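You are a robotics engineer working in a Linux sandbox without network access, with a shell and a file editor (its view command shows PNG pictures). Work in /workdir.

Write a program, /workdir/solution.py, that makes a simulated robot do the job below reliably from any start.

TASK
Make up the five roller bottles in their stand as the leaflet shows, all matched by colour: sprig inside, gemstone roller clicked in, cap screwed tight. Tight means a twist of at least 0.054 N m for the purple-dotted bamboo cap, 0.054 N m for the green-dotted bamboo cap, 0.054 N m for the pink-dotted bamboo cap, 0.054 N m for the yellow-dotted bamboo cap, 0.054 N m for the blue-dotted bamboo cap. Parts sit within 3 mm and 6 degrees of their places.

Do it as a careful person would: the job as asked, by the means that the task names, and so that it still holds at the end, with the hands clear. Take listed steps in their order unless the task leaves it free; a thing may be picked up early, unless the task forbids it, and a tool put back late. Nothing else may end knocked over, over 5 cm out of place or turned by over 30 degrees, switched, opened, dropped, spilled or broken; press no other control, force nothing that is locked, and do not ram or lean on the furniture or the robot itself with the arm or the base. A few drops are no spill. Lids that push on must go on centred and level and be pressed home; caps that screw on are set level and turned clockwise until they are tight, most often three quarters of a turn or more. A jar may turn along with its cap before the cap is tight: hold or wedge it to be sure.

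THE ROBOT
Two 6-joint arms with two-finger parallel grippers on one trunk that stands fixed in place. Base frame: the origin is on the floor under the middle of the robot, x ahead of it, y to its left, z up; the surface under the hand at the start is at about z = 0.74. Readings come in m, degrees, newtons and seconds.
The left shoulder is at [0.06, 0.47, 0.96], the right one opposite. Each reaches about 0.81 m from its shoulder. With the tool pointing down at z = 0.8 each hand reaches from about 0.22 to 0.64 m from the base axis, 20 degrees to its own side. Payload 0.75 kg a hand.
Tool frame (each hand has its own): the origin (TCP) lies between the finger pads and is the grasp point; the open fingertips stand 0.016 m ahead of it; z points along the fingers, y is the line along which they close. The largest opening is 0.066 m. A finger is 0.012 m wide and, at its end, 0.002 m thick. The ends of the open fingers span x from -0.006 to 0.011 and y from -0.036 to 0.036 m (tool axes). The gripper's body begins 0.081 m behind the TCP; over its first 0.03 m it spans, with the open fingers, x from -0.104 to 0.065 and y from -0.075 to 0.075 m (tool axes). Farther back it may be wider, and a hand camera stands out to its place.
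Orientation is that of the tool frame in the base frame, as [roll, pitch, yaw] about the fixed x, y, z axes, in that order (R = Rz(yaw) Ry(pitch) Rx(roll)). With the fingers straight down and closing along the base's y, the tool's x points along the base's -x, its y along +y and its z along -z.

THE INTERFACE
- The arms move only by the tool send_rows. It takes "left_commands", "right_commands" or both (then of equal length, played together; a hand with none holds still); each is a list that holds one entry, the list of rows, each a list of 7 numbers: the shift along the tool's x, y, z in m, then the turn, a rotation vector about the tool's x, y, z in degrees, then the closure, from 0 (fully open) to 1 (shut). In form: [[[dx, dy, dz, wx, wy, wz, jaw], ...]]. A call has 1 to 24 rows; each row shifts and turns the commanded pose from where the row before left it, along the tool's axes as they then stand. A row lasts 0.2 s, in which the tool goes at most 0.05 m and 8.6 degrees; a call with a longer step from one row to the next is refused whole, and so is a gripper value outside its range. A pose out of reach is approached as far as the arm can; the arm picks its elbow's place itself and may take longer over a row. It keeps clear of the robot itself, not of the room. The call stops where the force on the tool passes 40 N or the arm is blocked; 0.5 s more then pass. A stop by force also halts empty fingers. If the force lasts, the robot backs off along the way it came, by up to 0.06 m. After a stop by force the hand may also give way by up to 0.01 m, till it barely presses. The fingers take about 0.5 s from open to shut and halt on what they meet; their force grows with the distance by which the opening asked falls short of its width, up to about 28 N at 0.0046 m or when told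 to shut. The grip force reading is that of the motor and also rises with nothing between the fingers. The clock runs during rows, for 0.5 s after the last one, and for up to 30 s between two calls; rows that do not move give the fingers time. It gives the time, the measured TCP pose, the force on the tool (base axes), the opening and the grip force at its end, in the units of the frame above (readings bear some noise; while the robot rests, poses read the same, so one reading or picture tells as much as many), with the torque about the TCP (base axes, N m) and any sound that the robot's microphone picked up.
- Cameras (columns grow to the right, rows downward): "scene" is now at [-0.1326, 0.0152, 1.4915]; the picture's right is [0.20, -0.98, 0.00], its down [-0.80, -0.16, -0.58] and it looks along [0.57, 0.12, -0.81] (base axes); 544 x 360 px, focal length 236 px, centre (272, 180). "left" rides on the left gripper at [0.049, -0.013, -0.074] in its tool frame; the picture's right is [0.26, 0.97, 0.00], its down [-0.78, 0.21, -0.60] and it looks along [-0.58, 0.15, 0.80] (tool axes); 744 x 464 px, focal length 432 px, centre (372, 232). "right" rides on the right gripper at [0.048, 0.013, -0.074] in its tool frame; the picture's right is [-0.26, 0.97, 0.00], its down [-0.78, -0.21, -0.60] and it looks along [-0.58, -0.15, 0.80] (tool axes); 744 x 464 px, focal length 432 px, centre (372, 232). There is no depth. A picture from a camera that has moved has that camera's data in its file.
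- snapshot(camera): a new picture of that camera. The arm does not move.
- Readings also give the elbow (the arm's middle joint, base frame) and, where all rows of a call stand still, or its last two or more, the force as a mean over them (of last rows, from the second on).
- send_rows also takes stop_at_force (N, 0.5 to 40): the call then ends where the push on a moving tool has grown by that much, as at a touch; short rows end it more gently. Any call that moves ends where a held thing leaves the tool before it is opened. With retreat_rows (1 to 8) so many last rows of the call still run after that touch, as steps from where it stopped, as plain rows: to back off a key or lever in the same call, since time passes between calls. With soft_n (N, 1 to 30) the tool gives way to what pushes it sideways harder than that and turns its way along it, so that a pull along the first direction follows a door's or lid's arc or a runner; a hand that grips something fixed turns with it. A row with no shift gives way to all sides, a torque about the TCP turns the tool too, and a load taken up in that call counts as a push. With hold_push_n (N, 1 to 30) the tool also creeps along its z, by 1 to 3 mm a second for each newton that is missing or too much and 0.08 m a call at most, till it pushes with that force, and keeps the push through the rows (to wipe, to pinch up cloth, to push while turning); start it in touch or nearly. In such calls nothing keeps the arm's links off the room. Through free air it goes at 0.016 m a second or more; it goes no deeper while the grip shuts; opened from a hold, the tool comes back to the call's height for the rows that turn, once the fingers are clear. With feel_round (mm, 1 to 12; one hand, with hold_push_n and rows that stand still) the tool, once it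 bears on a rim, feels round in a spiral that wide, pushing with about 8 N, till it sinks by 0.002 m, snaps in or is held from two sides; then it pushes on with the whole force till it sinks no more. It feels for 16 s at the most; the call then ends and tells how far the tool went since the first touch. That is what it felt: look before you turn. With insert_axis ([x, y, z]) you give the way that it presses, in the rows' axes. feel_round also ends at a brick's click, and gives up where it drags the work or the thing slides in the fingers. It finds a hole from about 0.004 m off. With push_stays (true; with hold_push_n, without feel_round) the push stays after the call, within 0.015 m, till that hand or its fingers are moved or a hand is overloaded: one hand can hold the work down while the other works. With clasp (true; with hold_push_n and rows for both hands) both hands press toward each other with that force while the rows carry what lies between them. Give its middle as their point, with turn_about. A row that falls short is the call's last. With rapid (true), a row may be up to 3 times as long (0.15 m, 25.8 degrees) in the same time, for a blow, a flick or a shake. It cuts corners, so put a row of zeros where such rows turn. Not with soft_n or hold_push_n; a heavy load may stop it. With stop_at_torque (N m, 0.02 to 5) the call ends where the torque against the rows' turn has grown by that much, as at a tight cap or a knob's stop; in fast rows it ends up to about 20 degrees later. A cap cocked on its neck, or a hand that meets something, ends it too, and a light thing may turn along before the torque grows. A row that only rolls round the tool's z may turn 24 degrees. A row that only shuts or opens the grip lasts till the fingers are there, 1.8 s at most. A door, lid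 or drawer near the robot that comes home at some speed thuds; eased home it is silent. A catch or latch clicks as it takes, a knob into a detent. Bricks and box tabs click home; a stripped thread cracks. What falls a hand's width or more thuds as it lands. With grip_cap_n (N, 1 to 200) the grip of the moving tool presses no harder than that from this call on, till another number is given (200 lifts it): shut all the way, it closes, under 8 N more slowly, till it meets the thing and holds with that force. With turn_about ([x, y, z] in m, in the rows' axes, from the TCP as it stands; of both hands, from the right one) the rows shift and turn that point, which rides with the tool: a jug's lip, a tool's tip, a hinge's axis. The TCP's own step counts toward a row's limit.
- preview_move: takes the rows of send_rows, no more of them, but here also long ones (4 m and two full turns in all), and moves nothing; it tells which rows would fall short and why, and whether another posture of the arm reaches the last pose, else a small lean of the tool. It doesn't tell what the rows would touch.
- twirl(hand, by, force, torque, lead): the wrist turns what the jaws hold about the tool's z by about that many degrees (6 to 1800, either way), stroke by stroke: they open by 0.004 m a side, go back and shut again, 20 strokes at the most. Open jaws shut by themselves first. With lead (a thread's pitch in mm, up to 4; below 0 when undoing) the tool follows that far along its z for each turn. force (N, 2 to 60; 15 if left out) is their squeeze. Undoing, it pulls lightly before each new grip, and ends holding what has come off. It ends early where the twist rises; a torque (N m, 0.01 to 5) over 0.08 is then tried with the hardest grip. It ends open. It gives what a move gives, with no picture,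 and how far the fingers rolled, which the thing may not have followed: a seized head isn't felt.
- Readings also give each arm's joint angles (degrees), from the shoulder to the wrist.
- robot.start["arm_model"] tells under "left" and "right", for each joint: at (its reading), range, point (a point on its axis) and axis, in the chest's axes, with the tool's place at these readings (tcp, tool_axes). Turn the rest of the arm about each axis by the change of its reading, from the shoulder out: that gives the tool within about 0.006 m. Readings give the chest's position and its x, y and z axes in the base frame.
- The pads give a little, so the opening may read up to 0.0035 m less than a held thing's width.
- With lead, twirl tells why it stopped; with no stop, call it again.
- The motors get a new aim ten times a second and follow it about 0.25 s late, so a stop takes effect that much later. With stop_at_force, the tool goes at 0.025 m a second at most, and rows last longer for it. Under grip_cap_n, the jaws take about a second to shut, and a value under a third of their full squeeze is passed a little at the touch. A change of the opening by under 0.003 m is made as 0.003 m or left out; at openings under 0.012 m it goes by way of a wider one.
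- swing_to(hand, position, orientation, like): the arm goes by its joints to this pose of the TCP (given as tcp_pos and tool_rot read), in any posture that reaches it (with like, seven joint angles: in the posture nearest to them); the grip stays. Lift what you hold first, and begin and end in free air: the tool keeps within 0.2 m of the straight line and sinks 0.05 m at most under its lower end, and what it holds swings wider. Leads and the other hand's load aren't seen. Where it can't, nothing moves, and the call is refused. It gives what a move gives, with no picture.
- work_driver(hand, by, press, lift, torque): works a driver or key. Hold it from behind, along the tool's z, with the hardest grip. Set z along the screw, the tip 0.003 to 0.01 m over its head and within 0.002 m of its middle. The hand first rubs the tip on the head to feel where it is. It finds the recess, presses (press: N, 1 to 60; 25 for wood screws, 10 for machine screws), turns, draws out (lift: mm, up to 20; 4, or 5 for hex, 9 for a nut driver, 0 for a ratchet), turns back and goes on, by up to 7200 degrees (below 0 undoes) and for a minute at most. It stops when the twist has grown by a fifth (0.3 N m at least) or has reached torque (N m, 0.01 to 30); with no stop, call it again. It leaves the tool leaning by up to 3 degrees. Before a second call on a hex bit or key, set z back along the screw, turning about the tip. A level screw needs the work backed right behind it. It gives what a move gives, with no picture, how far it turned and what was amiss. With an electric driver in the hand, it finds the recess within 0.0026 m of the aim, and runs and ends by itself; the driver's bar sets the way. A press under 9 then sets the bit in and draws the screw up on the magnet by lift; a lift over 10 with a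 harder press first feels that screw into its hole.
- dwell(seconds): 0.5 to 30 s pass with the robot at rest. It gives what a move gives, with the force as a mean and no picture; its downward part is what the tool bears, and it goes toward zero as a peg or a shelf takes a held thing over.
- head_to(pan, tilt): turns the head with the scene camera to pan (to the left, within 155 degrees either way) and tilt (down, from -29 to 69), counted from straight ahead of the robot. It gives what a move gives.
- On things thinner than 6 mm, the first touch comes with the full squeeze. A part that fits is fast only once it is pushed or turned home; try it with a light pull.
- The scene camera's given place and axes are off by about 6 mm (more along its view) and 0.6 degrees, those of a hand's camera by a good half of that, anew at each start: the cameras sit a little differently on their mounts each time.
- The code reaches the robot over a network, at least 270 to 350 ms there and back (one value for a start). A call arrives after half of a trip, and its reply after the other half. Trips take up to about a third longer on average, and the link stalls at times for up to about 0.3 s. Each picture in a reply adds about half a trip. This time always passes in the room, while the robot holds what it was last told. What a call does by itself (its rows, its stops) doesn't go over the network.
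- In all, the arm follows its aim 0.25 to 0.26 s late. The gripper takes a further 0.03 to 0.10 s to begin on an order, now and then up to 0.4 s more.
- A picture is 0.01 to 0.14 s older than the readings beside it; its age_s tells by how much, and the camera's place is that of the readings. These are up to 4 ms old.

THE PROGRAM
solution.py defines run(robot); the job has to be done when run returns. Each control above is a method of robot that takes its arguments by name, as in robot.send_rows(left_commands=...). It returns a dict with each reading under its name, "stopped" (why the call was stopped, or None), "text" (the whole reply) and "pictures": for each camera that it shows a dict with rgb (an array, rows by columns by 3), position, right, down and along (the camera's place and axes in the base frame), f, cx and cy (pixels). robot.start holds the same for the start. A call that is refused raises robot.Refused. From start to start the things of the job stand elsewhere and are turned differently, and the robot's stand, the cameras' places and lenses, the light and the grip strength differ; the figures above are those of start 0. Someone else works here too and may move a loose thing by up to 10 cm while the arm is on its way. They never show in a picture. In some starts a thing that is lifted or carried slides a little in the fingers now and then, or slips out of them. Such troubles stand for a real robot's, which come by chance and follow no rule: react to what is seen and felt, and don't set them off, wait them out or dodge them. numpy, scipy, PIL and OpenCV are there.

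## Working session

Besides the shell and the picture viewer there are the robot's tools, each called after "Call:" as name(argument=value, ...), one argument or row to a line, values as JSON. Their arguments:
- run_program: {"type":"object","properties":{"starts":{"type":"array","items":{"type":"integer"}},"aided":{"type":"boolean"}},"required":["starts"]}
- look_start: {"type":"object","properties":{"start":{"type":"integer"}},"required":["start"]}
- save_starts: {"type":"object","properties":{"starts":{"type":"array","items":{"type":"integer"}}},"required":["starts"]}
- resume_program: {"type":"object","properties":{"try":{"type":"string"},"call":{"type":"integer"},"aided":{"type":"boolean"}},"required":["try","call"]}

Start 0 reads:
clock: 0.0
left_tcp_pos: [0.3592, 0.213, 1.0155]
left_tool_rot: [179.4, -0.6, 179.9]
left_ft_force: [-0.2, 0.0, 0.0]
left_ft_torque: [0.0, -0.03, -0.04]
left_width: 0.0659
left_gripper_force: 0.1
left_joint angles: [40.7, 7.7, 0.0, 88.8, 0.0, 84.4, 40.5]
left_elbow: [0.135, 0.4049, 1.249]
right_tcp_pos: [0.3337, -0.1125, 1.0232]
right_tool_rot: [-179.2, -0.6, -179.7]
right_ft_force: [0.4, 0.4, 0.6]
right_ft_torque: [-0.02, 0.02, 0.0]
right_width: 0.0659
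right_gripper_force: 0.0
right_joint angles: [52.5, 18.9, 0.0, 71.4, 0.1, 90.7, 52.2]
right_elbow: [0.1531, -0.3482, 1.224]
chest position: [0.0001, 0.0001, 0.96]
chest axes: [[1.0, 0.0, 0.0], [0.0, 1.0, 0.0], [0.0, 0.0, 1.0]]
head pan, tilt: [11.5, 54.5]
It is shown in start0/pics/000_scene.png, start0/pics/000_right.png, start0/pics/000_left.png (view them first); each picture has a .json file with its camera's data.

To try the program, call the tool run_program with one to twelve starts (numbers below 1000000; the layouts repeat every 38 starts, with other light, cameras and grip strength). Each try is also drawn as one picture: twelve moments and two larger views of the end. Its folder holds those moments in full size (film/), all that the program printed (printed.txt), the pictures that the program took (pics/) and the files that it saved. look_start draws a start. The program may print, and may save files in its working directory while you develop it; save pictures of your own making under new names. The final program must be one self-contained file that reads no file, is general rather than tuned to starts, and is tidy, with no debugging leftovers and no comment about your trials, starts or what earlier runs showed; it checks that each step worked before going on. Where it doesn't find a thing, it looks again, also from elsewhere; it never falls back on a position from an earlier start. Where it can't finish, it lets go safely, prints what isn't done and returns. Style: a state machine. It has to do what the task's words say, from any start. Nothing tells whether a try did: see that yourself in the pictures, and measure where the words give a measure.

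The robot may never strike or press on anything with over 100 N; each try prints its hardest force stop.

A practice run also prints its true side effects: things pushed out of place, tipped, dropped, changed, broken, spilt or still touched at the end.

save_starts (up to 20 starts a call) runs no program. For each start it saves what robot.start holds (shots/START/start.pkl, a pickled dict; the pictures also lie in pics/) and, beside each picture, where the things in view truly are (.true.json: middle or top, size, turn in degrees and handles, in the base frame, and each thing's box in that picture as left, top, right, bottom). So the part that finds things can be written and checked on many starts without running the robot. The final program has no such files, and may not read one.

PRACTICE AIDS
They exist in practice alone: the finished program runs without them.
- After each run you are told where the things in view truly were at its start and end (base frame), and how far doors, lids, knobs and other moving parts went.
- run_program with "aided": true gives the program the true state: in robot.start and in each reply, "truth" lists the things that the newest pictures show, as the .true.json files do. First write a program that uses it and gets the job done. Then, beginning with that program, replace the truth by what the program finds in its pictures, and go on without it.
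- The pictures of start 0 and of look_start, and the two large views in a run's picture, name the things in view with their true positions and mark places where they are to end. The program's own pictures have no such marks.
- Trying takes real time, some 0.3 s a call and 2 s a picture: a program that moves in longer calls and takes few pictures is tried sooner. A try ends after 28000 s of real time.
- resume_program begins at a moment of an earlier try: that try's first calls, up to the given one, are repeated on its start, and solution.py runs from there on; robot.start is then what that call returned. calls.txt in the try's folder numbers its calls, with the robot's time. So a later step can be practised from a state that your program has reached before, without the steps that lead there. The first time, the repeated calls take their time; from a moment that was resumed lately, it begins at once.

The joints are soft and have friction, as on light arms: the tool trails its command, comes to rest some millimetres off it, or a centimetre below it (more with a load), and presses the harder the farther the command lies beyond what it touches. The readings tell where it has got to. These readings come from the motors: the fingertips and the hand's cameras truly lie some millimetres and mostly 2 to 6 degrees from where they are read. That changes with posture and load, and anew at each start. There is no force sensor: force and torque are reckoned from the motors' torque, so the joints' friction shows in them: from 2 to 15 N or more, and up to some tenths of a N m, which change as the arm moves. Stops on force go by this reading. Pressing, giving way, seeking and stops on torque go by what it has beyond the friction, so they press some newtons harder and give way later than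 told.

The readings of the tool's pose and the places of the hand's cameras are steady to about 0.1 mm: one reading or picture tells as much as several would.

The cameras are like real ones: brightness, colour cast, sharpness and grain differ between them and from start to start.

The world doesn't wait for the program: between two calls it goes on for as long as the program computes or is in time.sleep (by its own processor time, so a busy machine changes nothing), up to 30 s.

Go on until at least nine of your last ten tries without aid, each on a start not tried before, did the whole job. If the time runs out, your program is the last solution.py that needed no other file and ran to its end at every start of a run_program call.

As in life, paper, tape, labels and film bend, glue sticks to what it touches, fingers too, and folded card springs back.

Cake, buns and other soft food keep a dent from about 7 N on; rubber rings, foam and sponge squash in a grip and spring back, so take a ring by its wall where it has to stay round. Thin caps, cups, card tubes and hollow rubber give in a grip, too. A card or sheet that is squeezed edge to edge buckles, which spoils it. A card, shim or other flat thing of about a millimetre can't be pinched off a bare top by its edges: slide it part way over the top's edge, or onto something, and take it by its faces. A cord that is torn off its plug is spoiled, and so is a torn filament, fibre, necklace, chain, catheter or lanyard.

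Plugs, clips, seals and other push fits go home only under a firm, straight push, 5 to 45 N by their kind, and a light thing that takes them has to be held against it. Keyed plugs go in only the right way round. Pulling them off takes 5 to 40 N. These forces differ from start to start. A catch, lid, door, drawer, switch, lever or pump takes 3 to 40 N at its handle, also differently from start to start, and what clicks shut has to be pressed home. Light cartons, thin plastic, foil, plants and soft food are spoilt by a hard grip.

```bash
cd /workdir; ls -laR . | head -50; cat start0/pics/*.json; nproc; free -g; python3 -V
```

```text
.:
total 16
drwxr-xr-x  4 agent agent 4096 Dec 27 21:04 .
drwxr-xr-x 22 root  root  4096 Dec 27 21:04 ..
drwxr-xr-x  2 agent agent 4096 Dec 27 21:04 pics
drwxr-xr-x  3 agent agent 4096 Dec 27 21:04 start0

./pics:
total 8
drwxr-xr-x 2 agent agent 4096 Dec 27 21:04 .
drwxr-xr-x 4 agent agent 4096 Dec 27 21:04 ..

./start0:
total 12
drwxr-xr-x 3 agent agent 4096 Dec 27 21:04 .
drwxr-xr-x 4 agent agent 4096 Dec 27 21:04 ..
drwxr-xr-x 2 agent agent 4096 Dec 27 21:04 pics

./start0/pics:
total 1224
drwxr-xr-x 2 agent agent   4096 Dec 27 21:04 .
drwxr-xr-x 3 agent agent   4096 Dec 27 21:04 ..
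-rw-r--r-- 1 agent agent    196 Jan  1  1970 000_left.json
-rw-r--r-- 1 agent agent 508373 Jan  1  1970 000_left.png
-rw-r--r-- 1 agent agent    200 Jan  1  1970 000_right.json
-rw-r--r-- 1 agent agent 399411 Jan  1  1970 000_right.png
-rw-r--r-- 1 agent agent    195 Jan  1  1970 000_scene.json
-rw-r--r-- 1 agent agent 317544 Jan  1  1970 000_scene.png
{"position": [0.311, 0.1992, 1.0898], "right": [-0.2536, 0.9672, 0.0124], "down": [0.7822, 0.1975, 0.5909], "along": [0.5691, 0.1595, -0.8067], "f": 431.7, "cx": 372.0, "cy": 232.0, "age_s": 0.05}{"position": [0.2855, -0.0988, 1.0971], "right": [0.2508, 0.9679, -0.0158], "down": [0.783, -0.1932, 0.5912], "along": [0.5692, -0.1607, -0.8063], "f": 431.7, "cx": 372.0, "cy": 232.0, "age_s": 0.043}{"position": [-0.1326, 0.0152, 1.4915], "right": [0.2, -0.9798, 0.0], "down": [-0.7979, -0.1629, -0.5803], "along": [0.5686, 0.116, -0.8144], "f": 235.7, "cx": 272.0, "cy": 180.0, "age_s": 0.021}2
               total        used        free      shared  buff/cache   available
Mem:               3           0           3           0           0           3
Swap:              0           0           0
Python 3.13.15
```

View /workdir/start0/pics/000_scene.png

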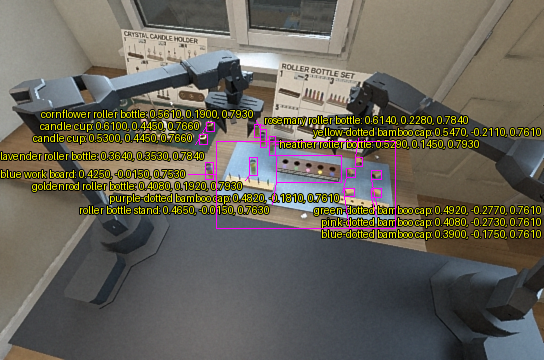

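View /workdir/start0/pics/000_left.png

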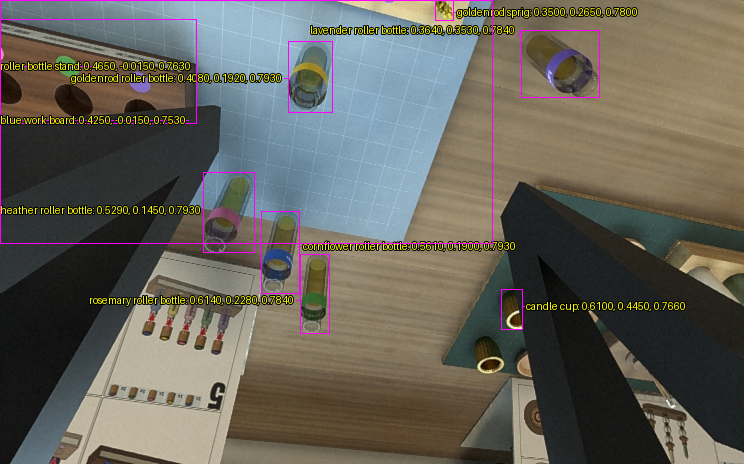

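View /workdir/start0/pics/000_right.png

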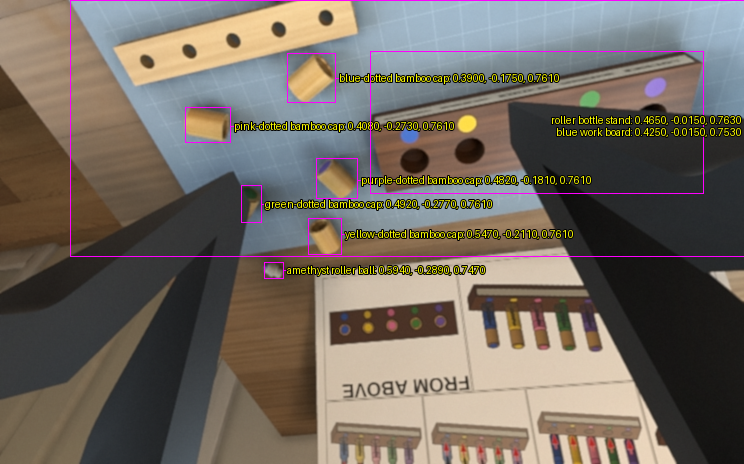

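Call:
save_starts(
  starts=[0,1,2,3,4,5,6,7,8,9,10,11,12,13,14,15,16,17,18,19],
)

```text
shots/0: start.pkl, pics/000_scene.true.json, pics/000_right.true.json, pics/000_left.true.json
shots/1: start.pkl, pics/000_scene.true.json, pics/000_right.true.json, pics/000_left.true.json
shots/2: start.pkl, pics/000_scene.true.json, pics/000_right.true.json, pics/000_left.true.json
shots/3: start.pkl, pics/000_scene.true.json, pics/000_right.true.json, pics/000_left.true.json
shots/4: start.pkl, pics/000_scene.true.json, pics/000_right.true.json, pics/000_left.true.json
shots/5: start.pkl, pics/000_scene.true.json, pics/000_right.true.json, pics/000_left.true.json
shots/6: start.pkl, pics/000_scene.true.json, pics/000_right.true.json, pics/000_left.true.json
shots/7: start.pkl, pics/000_scene.true.json, pics/000_right.true.json, pics/000_left.true.json
shots/8: start.pkl, pics/000_scene.true.json, pics/000_right.true.json, pics/000_left.true.json
shots/9: start.pkl, pics/000_scene.true.json, pics/000_right.true.json, pics/000_left.true.json
shots/10: start.pkl, pics/000_scene.true.json, pics/000_right.true.json, pics/000_left.true.json
shots/11: start.pkl, pics/000_scene.true.json, pics/000_right.true.json, pics/000_left.true.json
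shots/12: start.pkl, pics/000_scene.true.json, pics/000_right.true.json, pics/000_left.true.json
shots/13: start.pkl, pics/000_scene.true.json, pics/000_right.true.json, pics/000_left.true.json
shots/14: start.pkl, pics/000_scene.true.json, pics/000_right.true.json, pics/000_left.true.json
shots/15: start.pkl, pics/000_scene.true.json, pics/000_right.true.json, pics/000_left.true.json
shots/16: start.pkl, pics/000_scene.true.json, pics/000_right.true.json, pics/000_left.true.json
shots/17: start.pkl, pics/000_scene.true.json, pics/000_right.true.json, pics/000_left.true.json
shots/18: start.pkl, pics/000_scene.true.json, pics/000_right.true.json, pics/000_left.true.json
shots/19: start.pkl, pics/000_scene.true.json, pics/000_right.true.json, pics/000_left.true.json
```

Call:
look_start(
  start=1,
)

```text
clock: 0.0
left_tcp_pos: [0.318, 0.1548, 1.0467]
left_tool_rot: [179.2, -0.5, 179.9]
left_ft_force: [0.2, -0.5, 0.0]
left_ft_torque: [0.0, -0.01, 0.05]
left_width: 0.066
left_gripper_force: 0.1
left_joint angles: [50.7, 10.0, 0.0, 79.8, -0.1, 91.2, 50.5]
left_elbow: [0.13, 0.3838, 1.245]
right_tcp_pos: [0.3202, -0.1486, 1.0605]
right_tool_rot: [-179.4, -0.6, -179.8]
right_ft_force: [-0.9, -0.4, 0.2]
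right_ft_torque: [0.03, -0.01, -0.04]
right_width: 0.066
right_gripper_force: 0.1
right_joint angles: [51.0, 11.3, 0.0, 75.3, 0.1, 94.2, 50.7]
right_elbow: [0.1342, -0.3791, 1.2428]
chest position: [-0.0, 0.0001, 0.96]
chest axes: [[1.0, 0.0, 0.0], [0.0, 1.0, 0.0], [0.0, 0.0, 1.0]]
head pan, tilt: [-5.5, 53.9]
pictures: runs/002_start1/pics/000_scene.png, runs/002_start1/pics/000_right.png, runs/002_start1/pics/000_left.png
```

```bash
cd /workdir; ls -R shots/0 runs; for f in shots/0/pics/*.true.json; do echo $f; python3 -c "
import json,sys
d=json.load(open('$f'))
if isinstance(d,list):
  for t in d: print(t)
else: print(d)
"; done; python3 -c "
import pickle
d=pickle.load(open('shots/0/start.pkl','rb'))
for k,v in d.items():
  if k!='pictures': print(k,v)
print({k:{a:(b.shape if a=='rgb' else b) for a,b in v.items()} for k,v in d['pictures'].items()})
"; pip list 2>/dev/null
```

```text
runs:
002_start1

runs/002_start1:
pics

runs/002_start1/pics:
000_left.json
000_left.png
000_right.json
000_right.png
000_scene.json
000_scene.png

shots/0:
pics
start.pkl

shots/0/pics:
000_left.json
000_left.png
000_left.true.json
000_right.json
000_right.png
000_right.true.json
000_scene.json
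000_scene.png
000_scene.true.json
shots/0/pics/000_left.true.json
{'time_s': 0.0, 'things': [{'name': 'lavender roller bottle', 'centre': [0.364, 0.353, 0.784], 'size': [0.023, 0.023, 0.088], 'yaw': 82.0, 'tilt': 0, 'foot_top_z': [0.74, 0.828], 'box': [521, 30, 599, 97]}, {'name': 'rosemary roller bottle', 'centre': [0.614, 0.228, 0.784], 'size': [0.023, 0.023, 0.088], 'yaw': 82.0, 'tilt': 0, 'foot_top_z': [0.74, 0.828], 'box': [300, 254, 329, 333]}, {'name': 'heather roller bottle', 'centre': [0.529, 0.145, 0.793], 'size': [0.023, 0.023, 0.088], 'yaw': 61.0, 'tilt': 0, 'foot_top_z': [0.749, 0.837], 'box': [203, 172, 254, 252]}, {'name': 'goldenrod roller bottle', 'centre': [0.408, 0.192, 0.793], 'size': [0.023, 0.023, 0.088], 'yaw': 128.0, 'tilt': 0, 'foot_top_z': [0.749, 0.837], 'box': [288, 41, 332, 112]}, {'name': 'goldenrod sprig', 'centre': [0.35, 0.265, 0.78], 'size': [0.007, 0.007, 0.062], 'yaw': -90.0, 'tilt': 0, 'foot_top_z': [0.749, 0.811], 'box': [435, 0, 453, 20]}, {'name': 'cornflower roller bottle', 'centre': [0.561, 0.19, 0.793], 'size': [0.023, 0.023, 0.088], 'yaw': 174.0, 'tilt': 0, 'foot_top_z': [0.749, 0.837], 'box': [261, 211, 299, 293]}, {'name': 'amethyst roller ball', 'centre': [0.594, -0.289, 0.747], 'size': [0.015, 0.015, 0.022], 'yaw': -38.0, 'tilt': 94, 'foot_top_z': [0.737, 0.757]}, {'name': 'purple-dotted bamboo cap', 'centre': [0.482, -0.181, 0.761], 'size': [0.023, 0.023, 0.03], 'yaw': -63.0, 'tilt': 90, 'foot_top_z': [0.746, 0.776]}, {'name': 'green-dotted bamboo cap', 'centre': [0.492, -0.277, 0.761], 'size': [0.023, 0.023, 0.03], 'yaw': 45.0, 'tilt': 90, 'foot_top_z': [0.747, 0.775]}, {'name': 'pink-dotted bamboo cap', 'centre': [0.408, -0.273, 0.761], 'size': [0.023, 0.023, 0.03], 'yaw': -25.0, 'tilt': 90, 'foot_top_z': [0.747, 0.774]},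 {'name': 'yellow-dotted bamboo cap', 'centre': [0.547, -0.211, 0.761], 'size': [0.023, 0.023, 0.03], 'yaw': 98.0, 'tilt': 90, 'foot_top_z': [0.745, 0.777]}, {'name': 'blue-dotted bamboo cap', 'centre': [0.39, -0.175, 0.761], 'size': [0.023, 0.023, 0.03], 'yaw': -153.0, 'tilt': 90, 'foot_top_z': [0.749, 0.773]}, {'name': 'roller bottle stand', 'centre': [0.465, -0.015, 0.763], 'size': [0.244, 0.064, 0.028], 'yaw': -90.0, 'tilt': 0, 'foot_top_z': [0.749, 0.777], 'box': [0, 19, 196, 123]}, {'name': 'blue work board', 'centre': [0.425, -0.015, 0.753], 'size': [0.64, 0.28, 0.027], 'yaw': -90.0, 'tilt': 0, 'foot_top_z': [0.74, 0.767], 'box': [0, 0, 492, 243]}, {'name': 'candle cup', 'centre': [0.53, 0.445, 0.766], 'size': [0.03, 0.03, 0.034], 'yaw': -90.0, 'tilt': 0, 'foot_top_z': [0.749, 0.783]}, {'name': 'candle cup', 'centre': [0.61, 0.445, 0.766], 'size': [0.03, 0.03, 0.034], 'yaw': -90.0, 'tilt': 0, 'foot_top_z': [0.749, 0.783], 'box': [501, 289, 522, 329]}]}
shots/0/pics/000_right.true.json
{'time_s': 0.0, 'things': [{'name': 'lavender roller bottle', 'centre': [0.364, 0.353, 0.784], 'size': [0.023, 0.023, 0.088], 'yaw': 82.0, 'tilt': 0, 'foot_top_z': [0.74, 0.828]}, {'name': 'rosemary roller bottle', 'centre': [0.614, 0.228, 0.784], 'size': [0.023, 0.023, 0.088], 'yaw': 82.0, 'tilt': 0, 'foot_top_z': [0.74, 0.828]}, {'name': 'heather roller bottle', 'centre': [0.529, 0.145, 0.793], 'size': [0.023, 0.023, 0.088], 'yaw': 61.0, 'tilt': 0, 'foot_top_z': [0.749, 0.837]}, {'name': 'goldenrod roller bottle', 'centre': [0.408, 0.192, 0.793], 'size': [0.023, 0.023, 0.088], 'yaw': 128.0, 'tilt': 0, 'foot_top_z': [0.749, 0.837]}, {'name': 'goldenrod sprig', 'centre': [0.35, 0.265, 0.78], 'size': [0.007, 0.007, 0.062], 'yaw': -90.0, 'tilt': 0, 'foot_top_z': [0.749, 0.811]}, {'name':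 'cornflower roller bottle', 'centre': [0.561, 0.19, 0.793], 'size': [0.023, 0.023, 0.088], 'yaw': 174.0, 'tilt': 0, 'foot_top_z': [0.749, 0.837]}, {'name': 'amethyst roller ball', 'centre': [0.594, -0.289, 0.747], 'size': [0.015, 0.015, 0.022], 'yaw': -38.0, 'tilt': 94, 'foot_top_z': [0.737, 0.757], 'box': [264, 262, 283, 278]}, {'name': 'purple-dotted bamboo cap', 'centre': [0.482, -0.181, 0.761], 'size': [0.023, 0.023, 0.03], 'yaw': -63.0, 'tilt': 90, 'foot_top_z': [0.746, 0.776], 'box': [316, 158, 357, 198]}, {'name': 'green-dotted bamboo cap', 'centre': [0.492, -0.277, 0.761], 'size': [0.023, 0.023, 0.03], 'yaw': 45.0, 'tilt': 90, 'foot_top_z': [0.747, 0.775], 'box': [241, 185, 261, 222]}, {'name': 'pink-dotted bamboo cap', 'centre': [0.408, -0.273, 0.761], 'size': [0.023, 0.023, 0.03], 'yaw': -25.0, 'tilt': 90, 'foot_top_z': [0.747, 0.774], 'box': [185, 107, 230, 142]}, {'name': 'yellow-dotted bamboo cap', 'centre': [0.547, -0.211, 0.761], 'size': [0.023, 0.023, 0.03], 'yaw': 98.0, 'tilt': 90, 'foot_top_z': [0.745, 0.777], 'box': [308, 218, 341, 254]}, {'name': 'blue-dotted bamboo cap', 'centre': [0.39, -0.175, 0.761], 'size': [0.023, 0.023, 0.03], 'yaw': -153.0, 'tilt': 90, 'foot_top_z': [0.749, 0.773], 'box': [287, 53, 335, 102]}, {'name': 'roller bottle stand', 'centre': [0.465, -0.015, 0.763], 'size': [0.244, 0.064, 0.028], 'yaw': -90.0, 'tilt': 0, 'foot_top_z': [0.749, 0.777], 'box': [370, 51, 703, 193]}, {'name': 'blue work board', 'centre': [0.425, -0.015, 0.753], 'size': [0.64, 0.28, 0.027], 'yaw': -90.0, 'tilt': 0, 'foot_top_z': [0.74, 0.767], 'box': [70, 0, 744, 256]}, {'name': 'candle cup', 'centre': [0.53, 0.445, 0.766], 'size': [0.03, 0.03, 0.034], 'yaw': -90.0, 'tilt': 0, 'foot_top_z': [0.749, 0.783]}, {'name': 'candle cup', 'centre': [0.61, 0.445, 0.766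], 'size': [0.03, 0.03, 0.034], 'yaw': -90.0, 'tilt': 0, 'foot_top_z': [0.749, 0.783]}]}
shots/0/pics/000_scene.true.json
{'time_s': 0.0, 'things': [{'name': 'lavender roller bottle', 'centre': [0.364, 0.353, 0.784], 'size': [0.023, 0.023, 0.088], 'yaw': 82.0, 'tilt': 0, 'foot_top_z': [0.74, 0.828], 'box': [205, 162, 213, 179]}, {'name': 'rosemary roller bottle', 'centre': [0.614, 0.228, 0.784], 'size': [0.023, 0.023, 0.088], 'yaw': 82.0, 'tilt': 0, 'foot_top_z': [0.74, 0.828], 'box': [254, 124, 260, 137]}, {'name': 'heather roller bottle', 'centre': [0.529, 0.145, 0.793], 'size': [0.023, 0.023, 0.088], 'yaw': 61.0, 'tilt': 0, 'foot_top_z': [0.749, 0.837], 'box': [269, 136, 275, 155]}, {'name': 'goldenrod roller bottle', 'centre': [0.408, 0.192, 0.793], 'size': [0.023, 0.023, 0.088], 'yaw': 128.0, 'tilt': 0, 'foot_top_z': [0.749, 0.837], 'box': [249, 157, 257, 175]}, {'name': 'goldenrod sprig', 'centre': [0.35, 0.265, 0.78], 'size': [0.007, 0.007, 0.062], 'yaw': -90.0, 'tilt': 0, 'foot_top_z': [0.749, 0.811]}, {'name': 'cornflower roller bottle', 'centre': [0.561, 0.19, 0.793], 'size': [0.023, 0.023, 0.088], 'yaw': 174.0, 'tilt': 0, 'foot_top_z': [0.749, 0.837], 'box': [260, 129, 266, 147]}, {'name': 'amethyst roller ball', 'centre': [0.594, -0.289, 0.747], 'size': [0.015, 0.015, 0.022], 'yaw': -38.0, 'tilt': 94, 'foot_top_z': [0.737, 0.757]}, {'name': 'purple-dotted bamboo cap', 'centre': [0.482, -0.181, 0.761], 'size': [0.023, 0.023, 0.03], 'yaw': -63.0, 'tilt': 90, 'foot_top_z': [0.746, 0.776], 'box': [346, 168, 355, 177]}, {'name': 'green-dotted bamboo cap', 'centre': [0.492, -0.277, 0.761], 'size': [0.023, 0.023, 0.03], 'yaw': 45.0, 'tilt': 90, 'foot_top_z': [0.747, 0.775], 'box': [371, 170, 381, 179]}, {'name': 'pink-dotted bamboo cap', 'centre': [0.408, -0.273, 0.761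], 'size': [0.023, 0.023, 0.03], 'yaw': -25.0, 'tilt': 90, 'foot_top_z': [0.747, 0.774], 'box': [371, 188, 381, 197]}, {'name': 'yellow-dotted bamboo cap', 'centre': [0.547, -0.211, 0.761], 'size': [0.023, 0.023, 0.03], 'yaw': 98.0, 'tilt': 90, 'foot_top_z': [0.745, 0.777], 'box': [355, 157, 362, 166]}, {'name': 'blue-dotted bamboo cap', 'centre': [0.39, -0.175, 0.761], 'size': [0.023, 0.023, 0.03], 'yaw': -153.0, 'tilt': 90, 'foot_top_z': [0.749, 0.773], 'box': [344, 188, 354, 196]}, {'name': 'roller bottle stand', 'centre': [0.465, -0.015, 0.763], 'size': [0.244, 0.064, 0.028], 'yaw': -90.0, 'tilt': 0, 'foot_top_z': [0.749, 0.777], 'box': [276, 155, 341, 182]}, {'name': 'blue work board', 'centre': [0.425, -0.015, 0.753], 'size': [0.64, 0.28, 0.027], 'yaw': -90.0, 'tilt': 0, 'foot_top_z': [0.74, 0.767], 'box': [216, 141, 395, 228]}, {'name': 'candle cup', 'centre': [0.53, 0.445, 0.766], 'size': [0.03, 0.03, 0.034], 'yaw': -90.0, 'tilt': 0, 'foot_top_z': [0.749, 0.783], 'box': [199, 134, 207, 144]}, {'name': 'candle cup', 'centre': [0.61, 0.445, 0.766], 'size': [0.03, 0.03, 0.034], 'yaw': -90.0, 'tilt': 0, 'foot_top_z': [0.749, 0.783], 'box': [206, 122, 214, 131]}]}
stopped None
text clock: 0.0
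left_tcp_pos: [0.3592, 0.213, 1.0155]
left_tool_rot: [179.4, -0.6, 179.9]
left_ft_force: [-0.2, 0.0, 0.0]
left_ft_torque: [0.0, -0.03, -0.04]
left_width: 0.0659
left_gripper_force: 0.1
left_joint angles: [40.7, 7.7, 0.0, 88.8, 0.0, 84.4, 40.5]
left_elbow: [0.135, 0.4049, 1.249]
right_tcp_pos: [0.3337, -0.1125, 1.0232]
right_tool_rot: [-179.2, -0.6, -179.7]
right_ft_force: [0.4, 0.4, 0.6]
right_ft_torque: [-0.02, 0.02, 0.0]
right_width: 0.0659
right_gripper_force: 0.0
right_joint angles: [52.5, 18.9, 0.0, 71.4, 0.1, 90.7, 52.2]
right_elbow: [0.1531, -0.3482, 1.224]
chest position: [0.0001, 0.0001, 0.96]
chest axes: [[1.0, 0.0, 0.0], [0.0, 1.0, 0.0], [0.0, 0.0, 1.0]]
head pan, tilt: [11.5, 54.5]
clock 0.0
left_tcp_pos [0.3592, 0.213, 1.0155]
left_tool_rot [179.4, -0.6, 179.9]
left_ft_force [-0.2, 0.0, 0.0]
left_ft_torque [0.0, -0.03, -0.04]
left_width 0.0659
left_gripper_force 0.1
left_joint angles [40.7, 7.7, 0.0, 88.8, 0.0, 84.4, 40.5]
left_elbow [0.135, 0.4049, 1.249]
right_tcp_pos [0.3337, -0.1125, 1.0232]
right_tool_rot [-179.2, -0.6, -179.7]
right_ft_force [0.4, 0.4, 0.6]
right_ft_torque [-0.02, 0.02, 0.0]
right_width 0.0659
right_gripper_force 0.0
right_joint angles [52.5, 18.9, 0.0, 71.4, 0.1, 90.7, 52.2]
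right_elbow [0.1531, -0.3482, 1.224]
chest position [0.0001, 0.0001, 0.96]
chest axes [[1.0, 0.0, 0.0], [0.0, 1.0, 0.0], [0.0, 0.0, 1.0]]
head pan, tilt [11.5, 54.5]
arm_model {'left': {'at': [40.67, 7.72, 0.0, 88.8, -0.01, 84.36, 40.48], 'range': [[-175.0, 175.0], [-104.0, 70.0], [0.0, 0.0], [2.0, 178.0], [-175.0, 175.0], [-105.0, 126.0], [-175.0, 175.0]], 'point': [[0.06, 0.47, -0.048], [0.06, 0.47, 0.0], [0.06, 0.47, 0.0], [0.1353, 0.4053, 0.2893], [0.2861, 0.2758, 0.2666], [0.3614, 0.211, 0.2552], [0.3602, 0.2121, 0.1505]], 'axis': [[0.0, 0.0, -1.0], [0.6517, 0.7585, 0.0], [0.0, 0.0, 0.0], [0.6517, 0.7585, 0.0], [-0.7536, 0.6475, 0.1135], [0.6517, 0.7585, 0.0003], [0.0114, -0.0101, 0.9999]], 'slides': [False, False, False, False, False, False, False], 'tcp': [0.3592, 0.2131, 0.0555], 'tool_axes': [[-0.9999, 0.0024, 0.0106], [0.0025, 0.9999, 0.0101], [-0.0106, 0.0101, -0.9999]]}, 'right': {'at': [52.54, 18.93, 0.0, 71.41, 0.06, 90.69, 52.22], 'range': [[-175.0, 175.0], [-104.0, 70.0], [0.0, 0.0], [2.0, 178.0], [-175.0, 175.0], [-105.0, 126.0], [-175.0, 175.0]], 'point': [[0.06, -0.47, -0.0481], [0.06, -0.47, 0.0], [0.06, -0.47, 0.0], [0.1534, -0.348, 0.2645], [0.2751, -0.1893, 0.2633], [0.3359, -0.1099, 0.2627], [0.3347, -0.1113, 0.158]], 'axis': [[0.0, 0.0, 1.0], [-0.7938, 0.6082, 0.0], [0.0, 0.0, 0.0], [-0.7938, 0.6082, 0.0], [0.6082, 0.7938, -0.0059], [-0.7938, 0.6082, 0.001], [-0.0117, -0.0136, -0.9998]], 'slides': [False, False, False, False, False, False, False], 'tcp': [0.3336, -0.1126, 0.063], 'tool_axes': [[-0.9999, -0.0048, 0.011], [-0.005, 0.9999, -0.0136], [-0.0109, -0.0136, -0.9998]]}}
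{'scene': {'position': array([-0.1326,  0.0152,  1.4915]), 'right': array([ 0.2   , -0.9798,  0.    ]), 'down': array([-0.7979, -0.1629, -0.5803]), 'along': array([ 0.5686,  0.116 , -0.8144]), 'f': 235.7, 'cx': 272.0, 'cy': 180.0, 'age_s': 0.021, 'rgb': (360, 544, 3)}, 'right': {'position': array([ 0.2855, -0.0988,  1.0971]), 'right': array([ 0.2508,  0.9679, -0.0158]), 'down': array([ 0.783 , -0.1932,  0.5912]), 'along': array([ 0.5692, -0.1607, -0.8063]), 'f': 431.7, 'cx': 372.0, 'cy': 232.0, 'age_s': 0.043, 'rgb': (464, 744, 3)}, 'left': {'position': array([0.311 , 0.1992, 1.0898]), 'right': array([-0.2536,  0.9672,  0.0124]), 'down': array([0.7822, 0.1975, 0.5909]), 'along': array([ 0.5691,  0.1595, -0.8067]), 'f': 431.7, 'cx': 372.0, 'cy': 232.0, 'age_s': 0.05, 'rgb': (464, 744, 3)}}
```

Call:
save_starts(
  starts=[20,21,22,23,24,25,26,27,28,29,30,31,32,33,34,35,36,37],
)

```text
shots/20: start.pkl, pics/000_scene.true.json, pics/000_right.true.json, pics/000_left.true.json
shots/21: start.pkl, pics/000_scene.true.json, pics/000_right.true.json, pics/000_left.true.json
shots/22: start.pkl, pics/000_scene.true.json, pics/000_right.true.json, pics/000_left.true.json
shots/23: start.pkl, pics/000_scene.true.json, pics/000_right.true.json, pics/000_left.true.json
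shots/24: start.pkl, pics/000_scene.true.json, pics/000_right.true.json, pics/000_left.true.json
shots/25: start.pkl, pics/000_scene.true.json, pics/000_right.true.json, pics/000_left.true.json
shots/26: start.pkl, pics/000_scene.true.json, pics/000_right.true.json, pics/000_left.true.json
shots/27: start.pkl, pics/000_scene.true.json, pics/000_right.true.json, pics/000_left.true.json
shots/28: start.pkl, pics/000_scene.true.json, pics/000_right.true.json, pics/000_left.true.json
shots/29: start.pkl, pics/000_scene.true.json, pics/000_right.true.json, pics/000_left.true.json
shots/30: start.pkl, pics/000_scene.true.json, pics/000_right.true.json, pics/000_left.true.json
shots/31: start.pkl, pics/000_scene.true.json, pics/000_right.true.json, pics/000_left.true.json
shots/32: start.pkl, pics/000_scene.true.json, pics/000_right.true.json, pics/000_left.true.json
shots/33: start.pkl, pics/000_scene.true.json, pics/000_right.true.json, pics/000_left.true.json
shots/34: start.pkl, pics/000_scene.true.json, pics/000_right.true.json, pics/000_left.true.json
shots/35: start.pkl, pics/000_scene.true.json, pics/000_right.true.json, pics/000_left.true.json
shots/36: start.pkl, pics/000_scene.true.json, pics/000_right.true.json, pics/000_left.true.json
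shots/37: start.pkl, pics/000_scene.true.json, pics/000_right.true.json, pics/000_left.true.json
```

```bash
cd /workdir; python3 -c "import numpy, scipy, cv2, PIL; print(numpy.__version__, scipy.__version__, cv2.__version__, PIL.__version__)"; python3 -c "import matplotlib" ; python3 -c "import torch"; python3 -c "import sklearn"; which gcc g++ cc; mkdir -p v; python3 -c "
import cv2,numpy as np
for s in [0,1]:
  ims=[cv2.imread(f'shots/{s}/pics/000_{c}.png') for c in ['scene','left','right']]
  cv2.imwrite(f'v/s{s}_scene.png',cv2.resize(ims[0],None,fx=3,fy=3,interpolation=cv2.INTER_CUBIC))
  cv2.imwrite(f'v/s{s}_hands.png',np.vstack([cv2.resize(i,None,fx=1.5,fy=1.5,interpolation=cv2.INTER_CUBIC) for i in ims[1:]]))
"
```

```text
2.3.5 1.16.1 4.12.0 12.3.0Traceback (most recent call last):
  File "<string>", line 1, in <module>
    import matplotlib
ModuleNotFoundError: No module named 'matplotlib'
Traceback (most recent call last):
  File "<string>", line 1, in <module>
    import torch
ModuleNotFoundError: No module named 'torch'
Traceback (most recent call last):
  File "<string>", line 1, in <module>
    import sklearn
ModuleNotFoundError: No module named 'sklearn'
which: no gcc in (/usr/local/sbin:/usr/local/bin:/usr/sbin:/usr/bin:/sbin:/bin)
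which: no g++ in (/usr/local/sbin:/usr/local/bin:/usr/sbin:/usr/bin:/sbin:/bin)
which: no cc in (/usr/local/sbin:/usr/local/bin:/usr/sbin:/usr/bin:/sbin:/bin)
```

View /workdir/v/s0_scene.png

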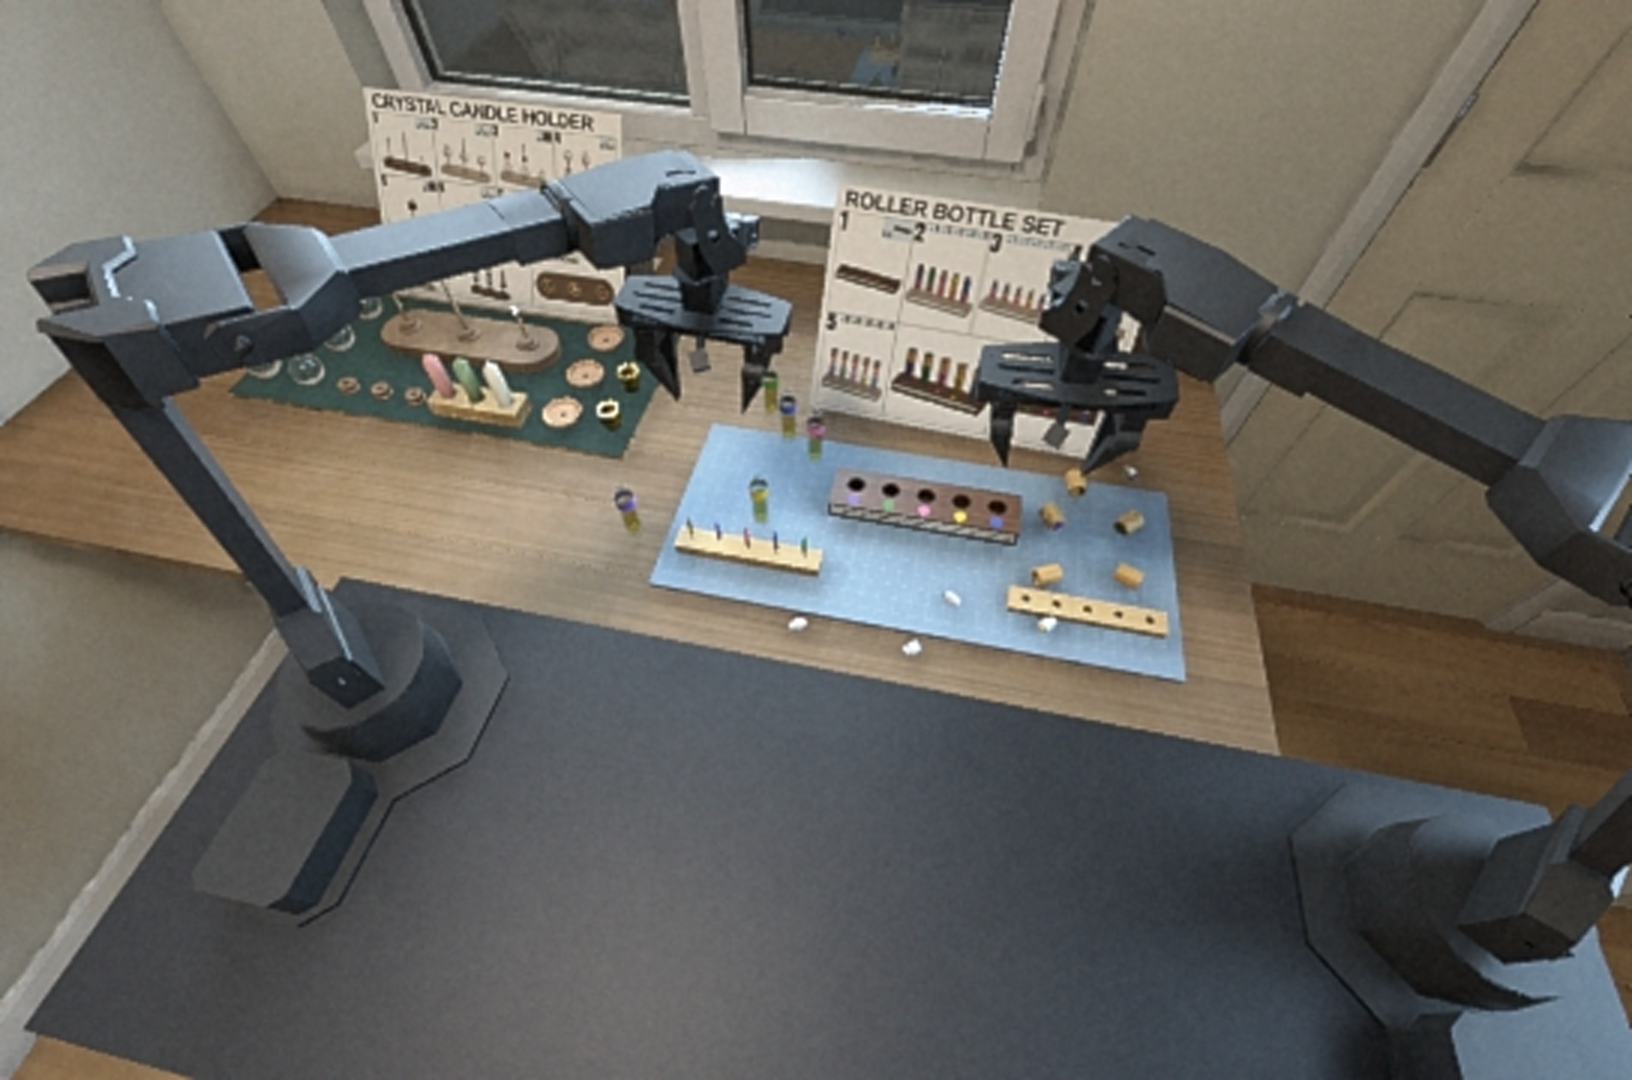

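View /workdir/v/s1_scene.png

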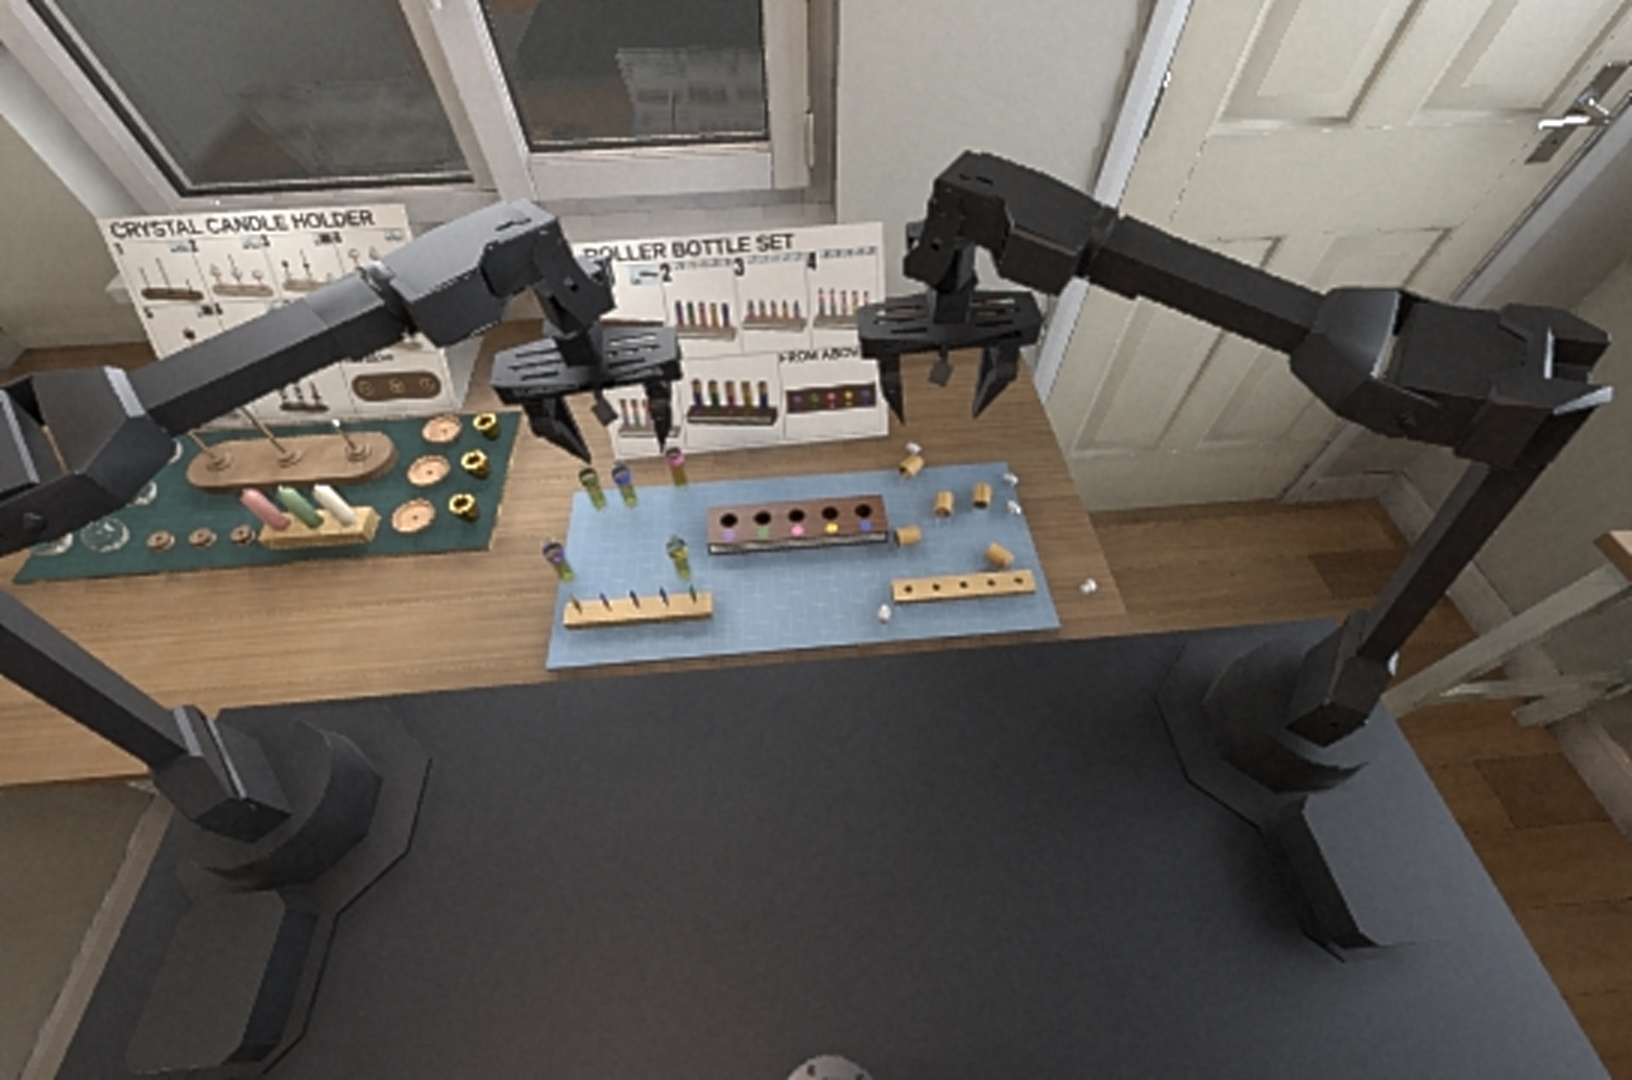

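View /workdir/v/s1_hands.png

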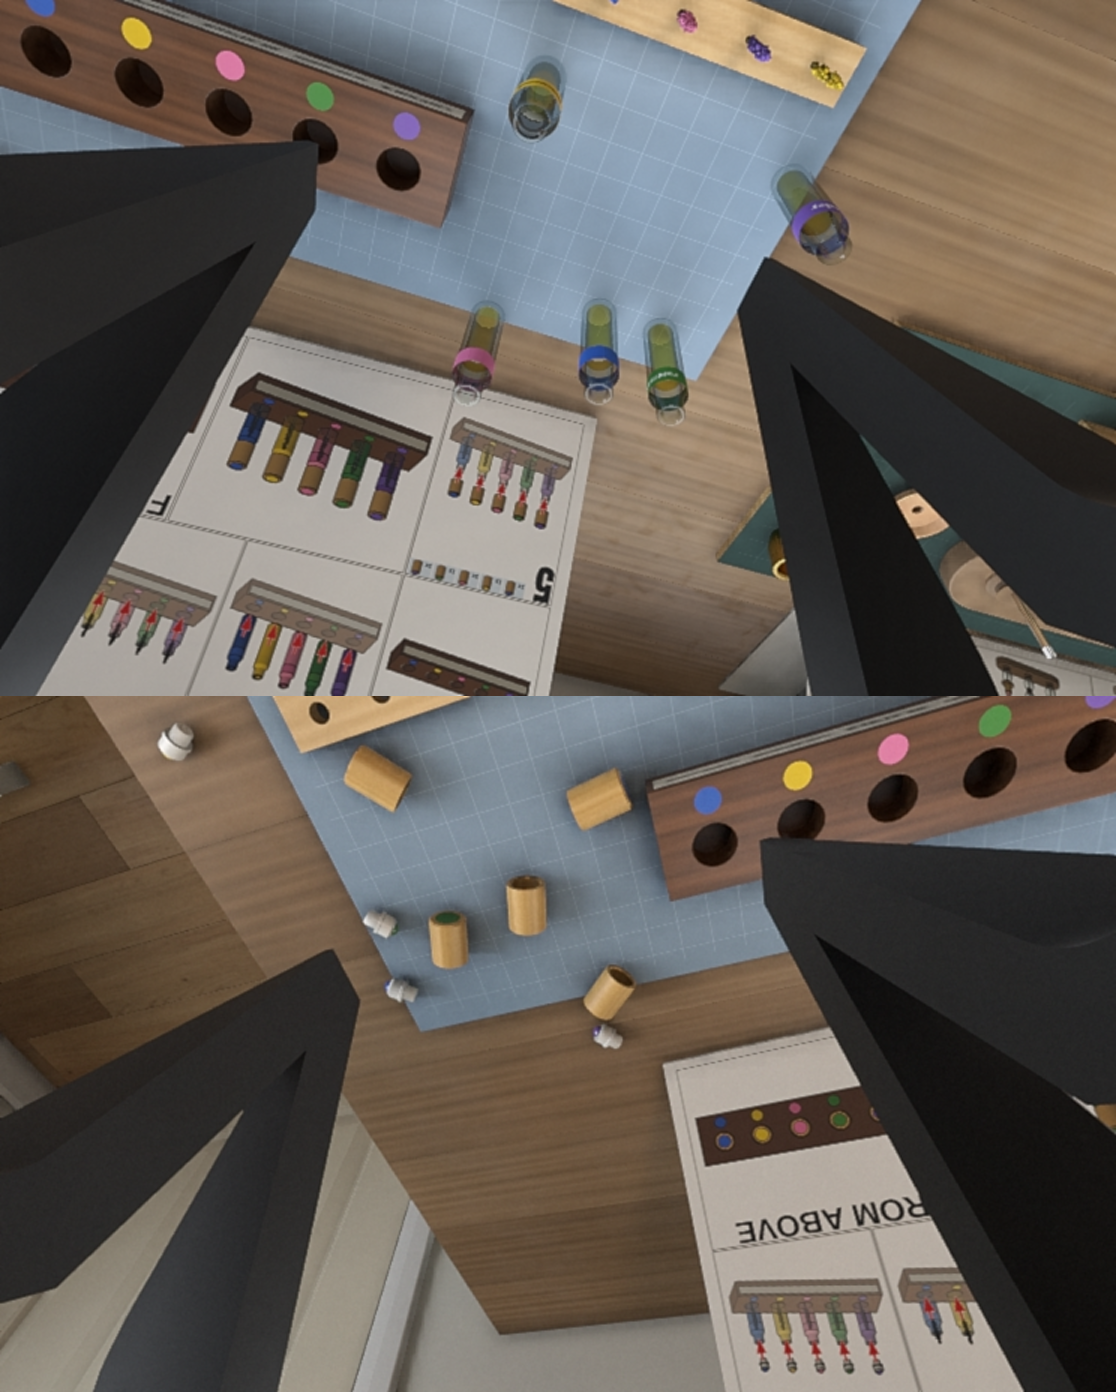

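```bash
cd /workdir; cat > stat.py <<'E'
import json,collections,pickle,numpy as np
allt=collections.defaultdict(list)
for s in range(38):
    d=json.load(open(f'shots/{s}/pics/000_scene.true.json'))['things']
    for t in d: allt[t['name']].append((s,t))
for n,l in sorted(allt.items()):
    c=np.array([t['centre'] for s,t in l])
    print(n,len(l),'size',l[0][1]['size'],'min',c.min(0),'max',c.max(0),'tilt',sorted(set(t['tilt'] for s,t in l)), [k for k in l[0][1] if k not in('name','centre','size','yaw','tilt','foot_top_z','box')])
for n in ['roller bottle stand','blue work board']:
    print(n,[(s,t['centre'],t['yaw']) for s,t in allt[n]])
E
mv stat.py stats_.py; python3 stats_.py
python3 -c "
import cv2,numpy as np
ims=[cv2.imread(f'shots/{s}/pics/000_scene.png')[90:270,130:450] for s in range(2,14)]
g=np.vstack([np.hstack(ims[i*3:i*3+3]) for i in range(4)])
cv2.imwrite('v/g.png',cv2.resize(g,None,fx=2,fy=2,interpolation=cv2.INTER_CUBIC))
"
```

```text
amethyst roller ball 27 size [0.015, 0.015, 0.022] min [ 0.267 -0.389  0.747] max [0.632 0.172 0.756] tilt [94] []
blue work board 9 size [0.64, 0.28, 0.027] min [ 0.375 -0.215  0.753] max [0.475 0.135 0.753] tilt [0] []
blue-dotted bamboo cap 12 size [0.023, 0.023, 0.03] min [ 0.39  -0.36   0.761] max [ 0.517 -0.05   0.764] tilt [0, 90] []
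candle cup 9 size [0.03, 0.03, 0.034] min [0.48  0.245 0.766] max [0.66  0.595 0.766] tilt [0] []
citrine roller ball 20 size [0.015, 0.015, 0.022] min [ 0.291 -0.389  0.747] max [0.646 0.128 0.756] tilt [94] []
cornflower roller bottle 38 size [0.023, 0.023, 0.088] min [0.484 0.005 0.777] max [0.649 0.379 0.793] tilt [0, 47] []
cornflower sprig 26 size [0.007, 0.007, 0.062] min [0.3   0.057 0.78 ] max [0.4   0.307 0.78 ] tilt [0] []
cream candle 1 size [0.021, 0.021, 0.09] min [0.52  0.648 0.799] max [0.52  0.648 0.799] tilt [0] []
drip dish 1 size [0.054, 0.054, 0.014] min [0.53  0.57  0.756] max [0.53  0.57  0.756] tilt [0] []
goldenrod roller bottle 38 size [0.023, 0.023, 0.088] min [ 0.354 -0.006  0.793] max [0.528 0.339 0.793] tilt [0] []
goldenrod sprig 29 size [0.007, 0.007, 0.062] min [0.3   0.165 0.78 ] max [0.4   0.415 0.78 ] tilt [0] []
green-dotted bamboo cap 38 size [0.023, 0.023, 0.03] min [ 0.443 -0.51   0.751] max [ 0.609 -0.121  0.764] tilt [0, 88, 89, 90, 91, 180] []
heather roller bottle 38 size [0.023, 0.023, 0.088] min [ 0.475 -0.05   0.751] max [0.616 0.3   0.793] tilt [0, 90] []
heather sprig 27 size [0.007, 0.007, 0.062] min [0.3   0.093 0.78 ] max [0.4   0.343 0.78 ] tilt [0] []
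jade roller ball 27 size [0.015, 0.015, 0.022] min [ 0.311 -0.338  0.747] max [0.636 0.009 0.756] tilt [94] []
lapis roller ball 6 size [0.015, 0.015, 0.022] min [ 0.461 -0.33   0.747] max [ 0.577 -0.108  0.756] tilt [94] []
lavender roller bottle 38 size [0.023, 0.023, 0.088] min [0.344 0.16  0.752] max [0.528 0.5   0.793] tilt [0, 90] []
lavender sprig 28 size [0.007, 0.007, 0.062] min [0.3   0.129 0.78 ] max [0.4   0.379 0.78 ] tilt [0] []
pink-dotted bamboo cap 38 size [0.023, 0.023, 0.03] min [ 0.339 -0.459  0.752] max [ 0.535 -0.058  0.764] tilt [0, 88, 90] []
purple-dotted bamboo cap 38 size [0.023, 0.023, 0.03] min [ 0.436 -0.403  0.752] max [ 0.659 -0.027  0.764] tilt [0, 90] []
roller bottle leaflet 1 size [0.42, 0.193, 0.265] min [0.734 0.172 0.873] max [0.734 0.172 0.873] tilt [0] []
roller bottle stand 10 size [0.244, 0.064, 0.028] min [ 0.415 -0.215  0.763] max [0.515 0.135 0.763] tilt [0] []
rose quartz roller ball 26 size [0.015, 0.015, 0.022] min [ 0.299 -0.384  0.747] max [0.662 0.204 0.756] tilt [94] []
rosemary roller bottle 38 size [0.023, 0.023, 0.088] min [0.432 0.078 0.751] max [0.614 0.513 0.793] tilt [0, 90] []
rosemary sprig 25 size [0.007, 0.007, 0.062] min [0.3   0.021 0.78 ] max [0.4   0.271 0.78 ] tilt [0] []
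yellow-dotted bamboo cap 20 size [0.023, 0.023, 0.03] min [ 0.434 -0.436  0.752] max [ 0.662 -0.045  0.764] tilt [0, 89, 90, 91] []
roller bottle stand [(0, [0.465, -0.015, 0.763], -90.0), (4, [0.465, 0.085, 0.763], -90.0), (9, [0.415, 0.135, 0.763], -90.0), (10, [0.515, 0.035, 0.763], -90.0), (12, [0.465, 0.085, 0.763], -90.0), (22, [0.465, 0.035, 0.763], -90.0), (32, [0.515, 0.035, 0.763], -90.0), (33, [0.465, -0.215, 0.763], -90.0), (36, [0.515, 0.085, 0.763], -90.0), (37, [0.465, 0.085, 0.763], -90.0)]
blue work board [(0, [0.425, -0.015, 0.753], -90.0), (9, [0.375, 0.135, 0.753], -90.0), (10, [0.475, 0.035, 0.753], -90.0), (12, [0.425, 0.085, 0.753], -90.0), (22, [0.425, 0.035, 0.753], -90.0), (32, [0.475, 0.035, 0.753], -90.0), (33, [0.425, -0.215, 0.753], -90.0), (36, [0.475, 0.085, 0.753], -90.0), (37, [0.425, 0.085, 0.753], -90.0)]
```

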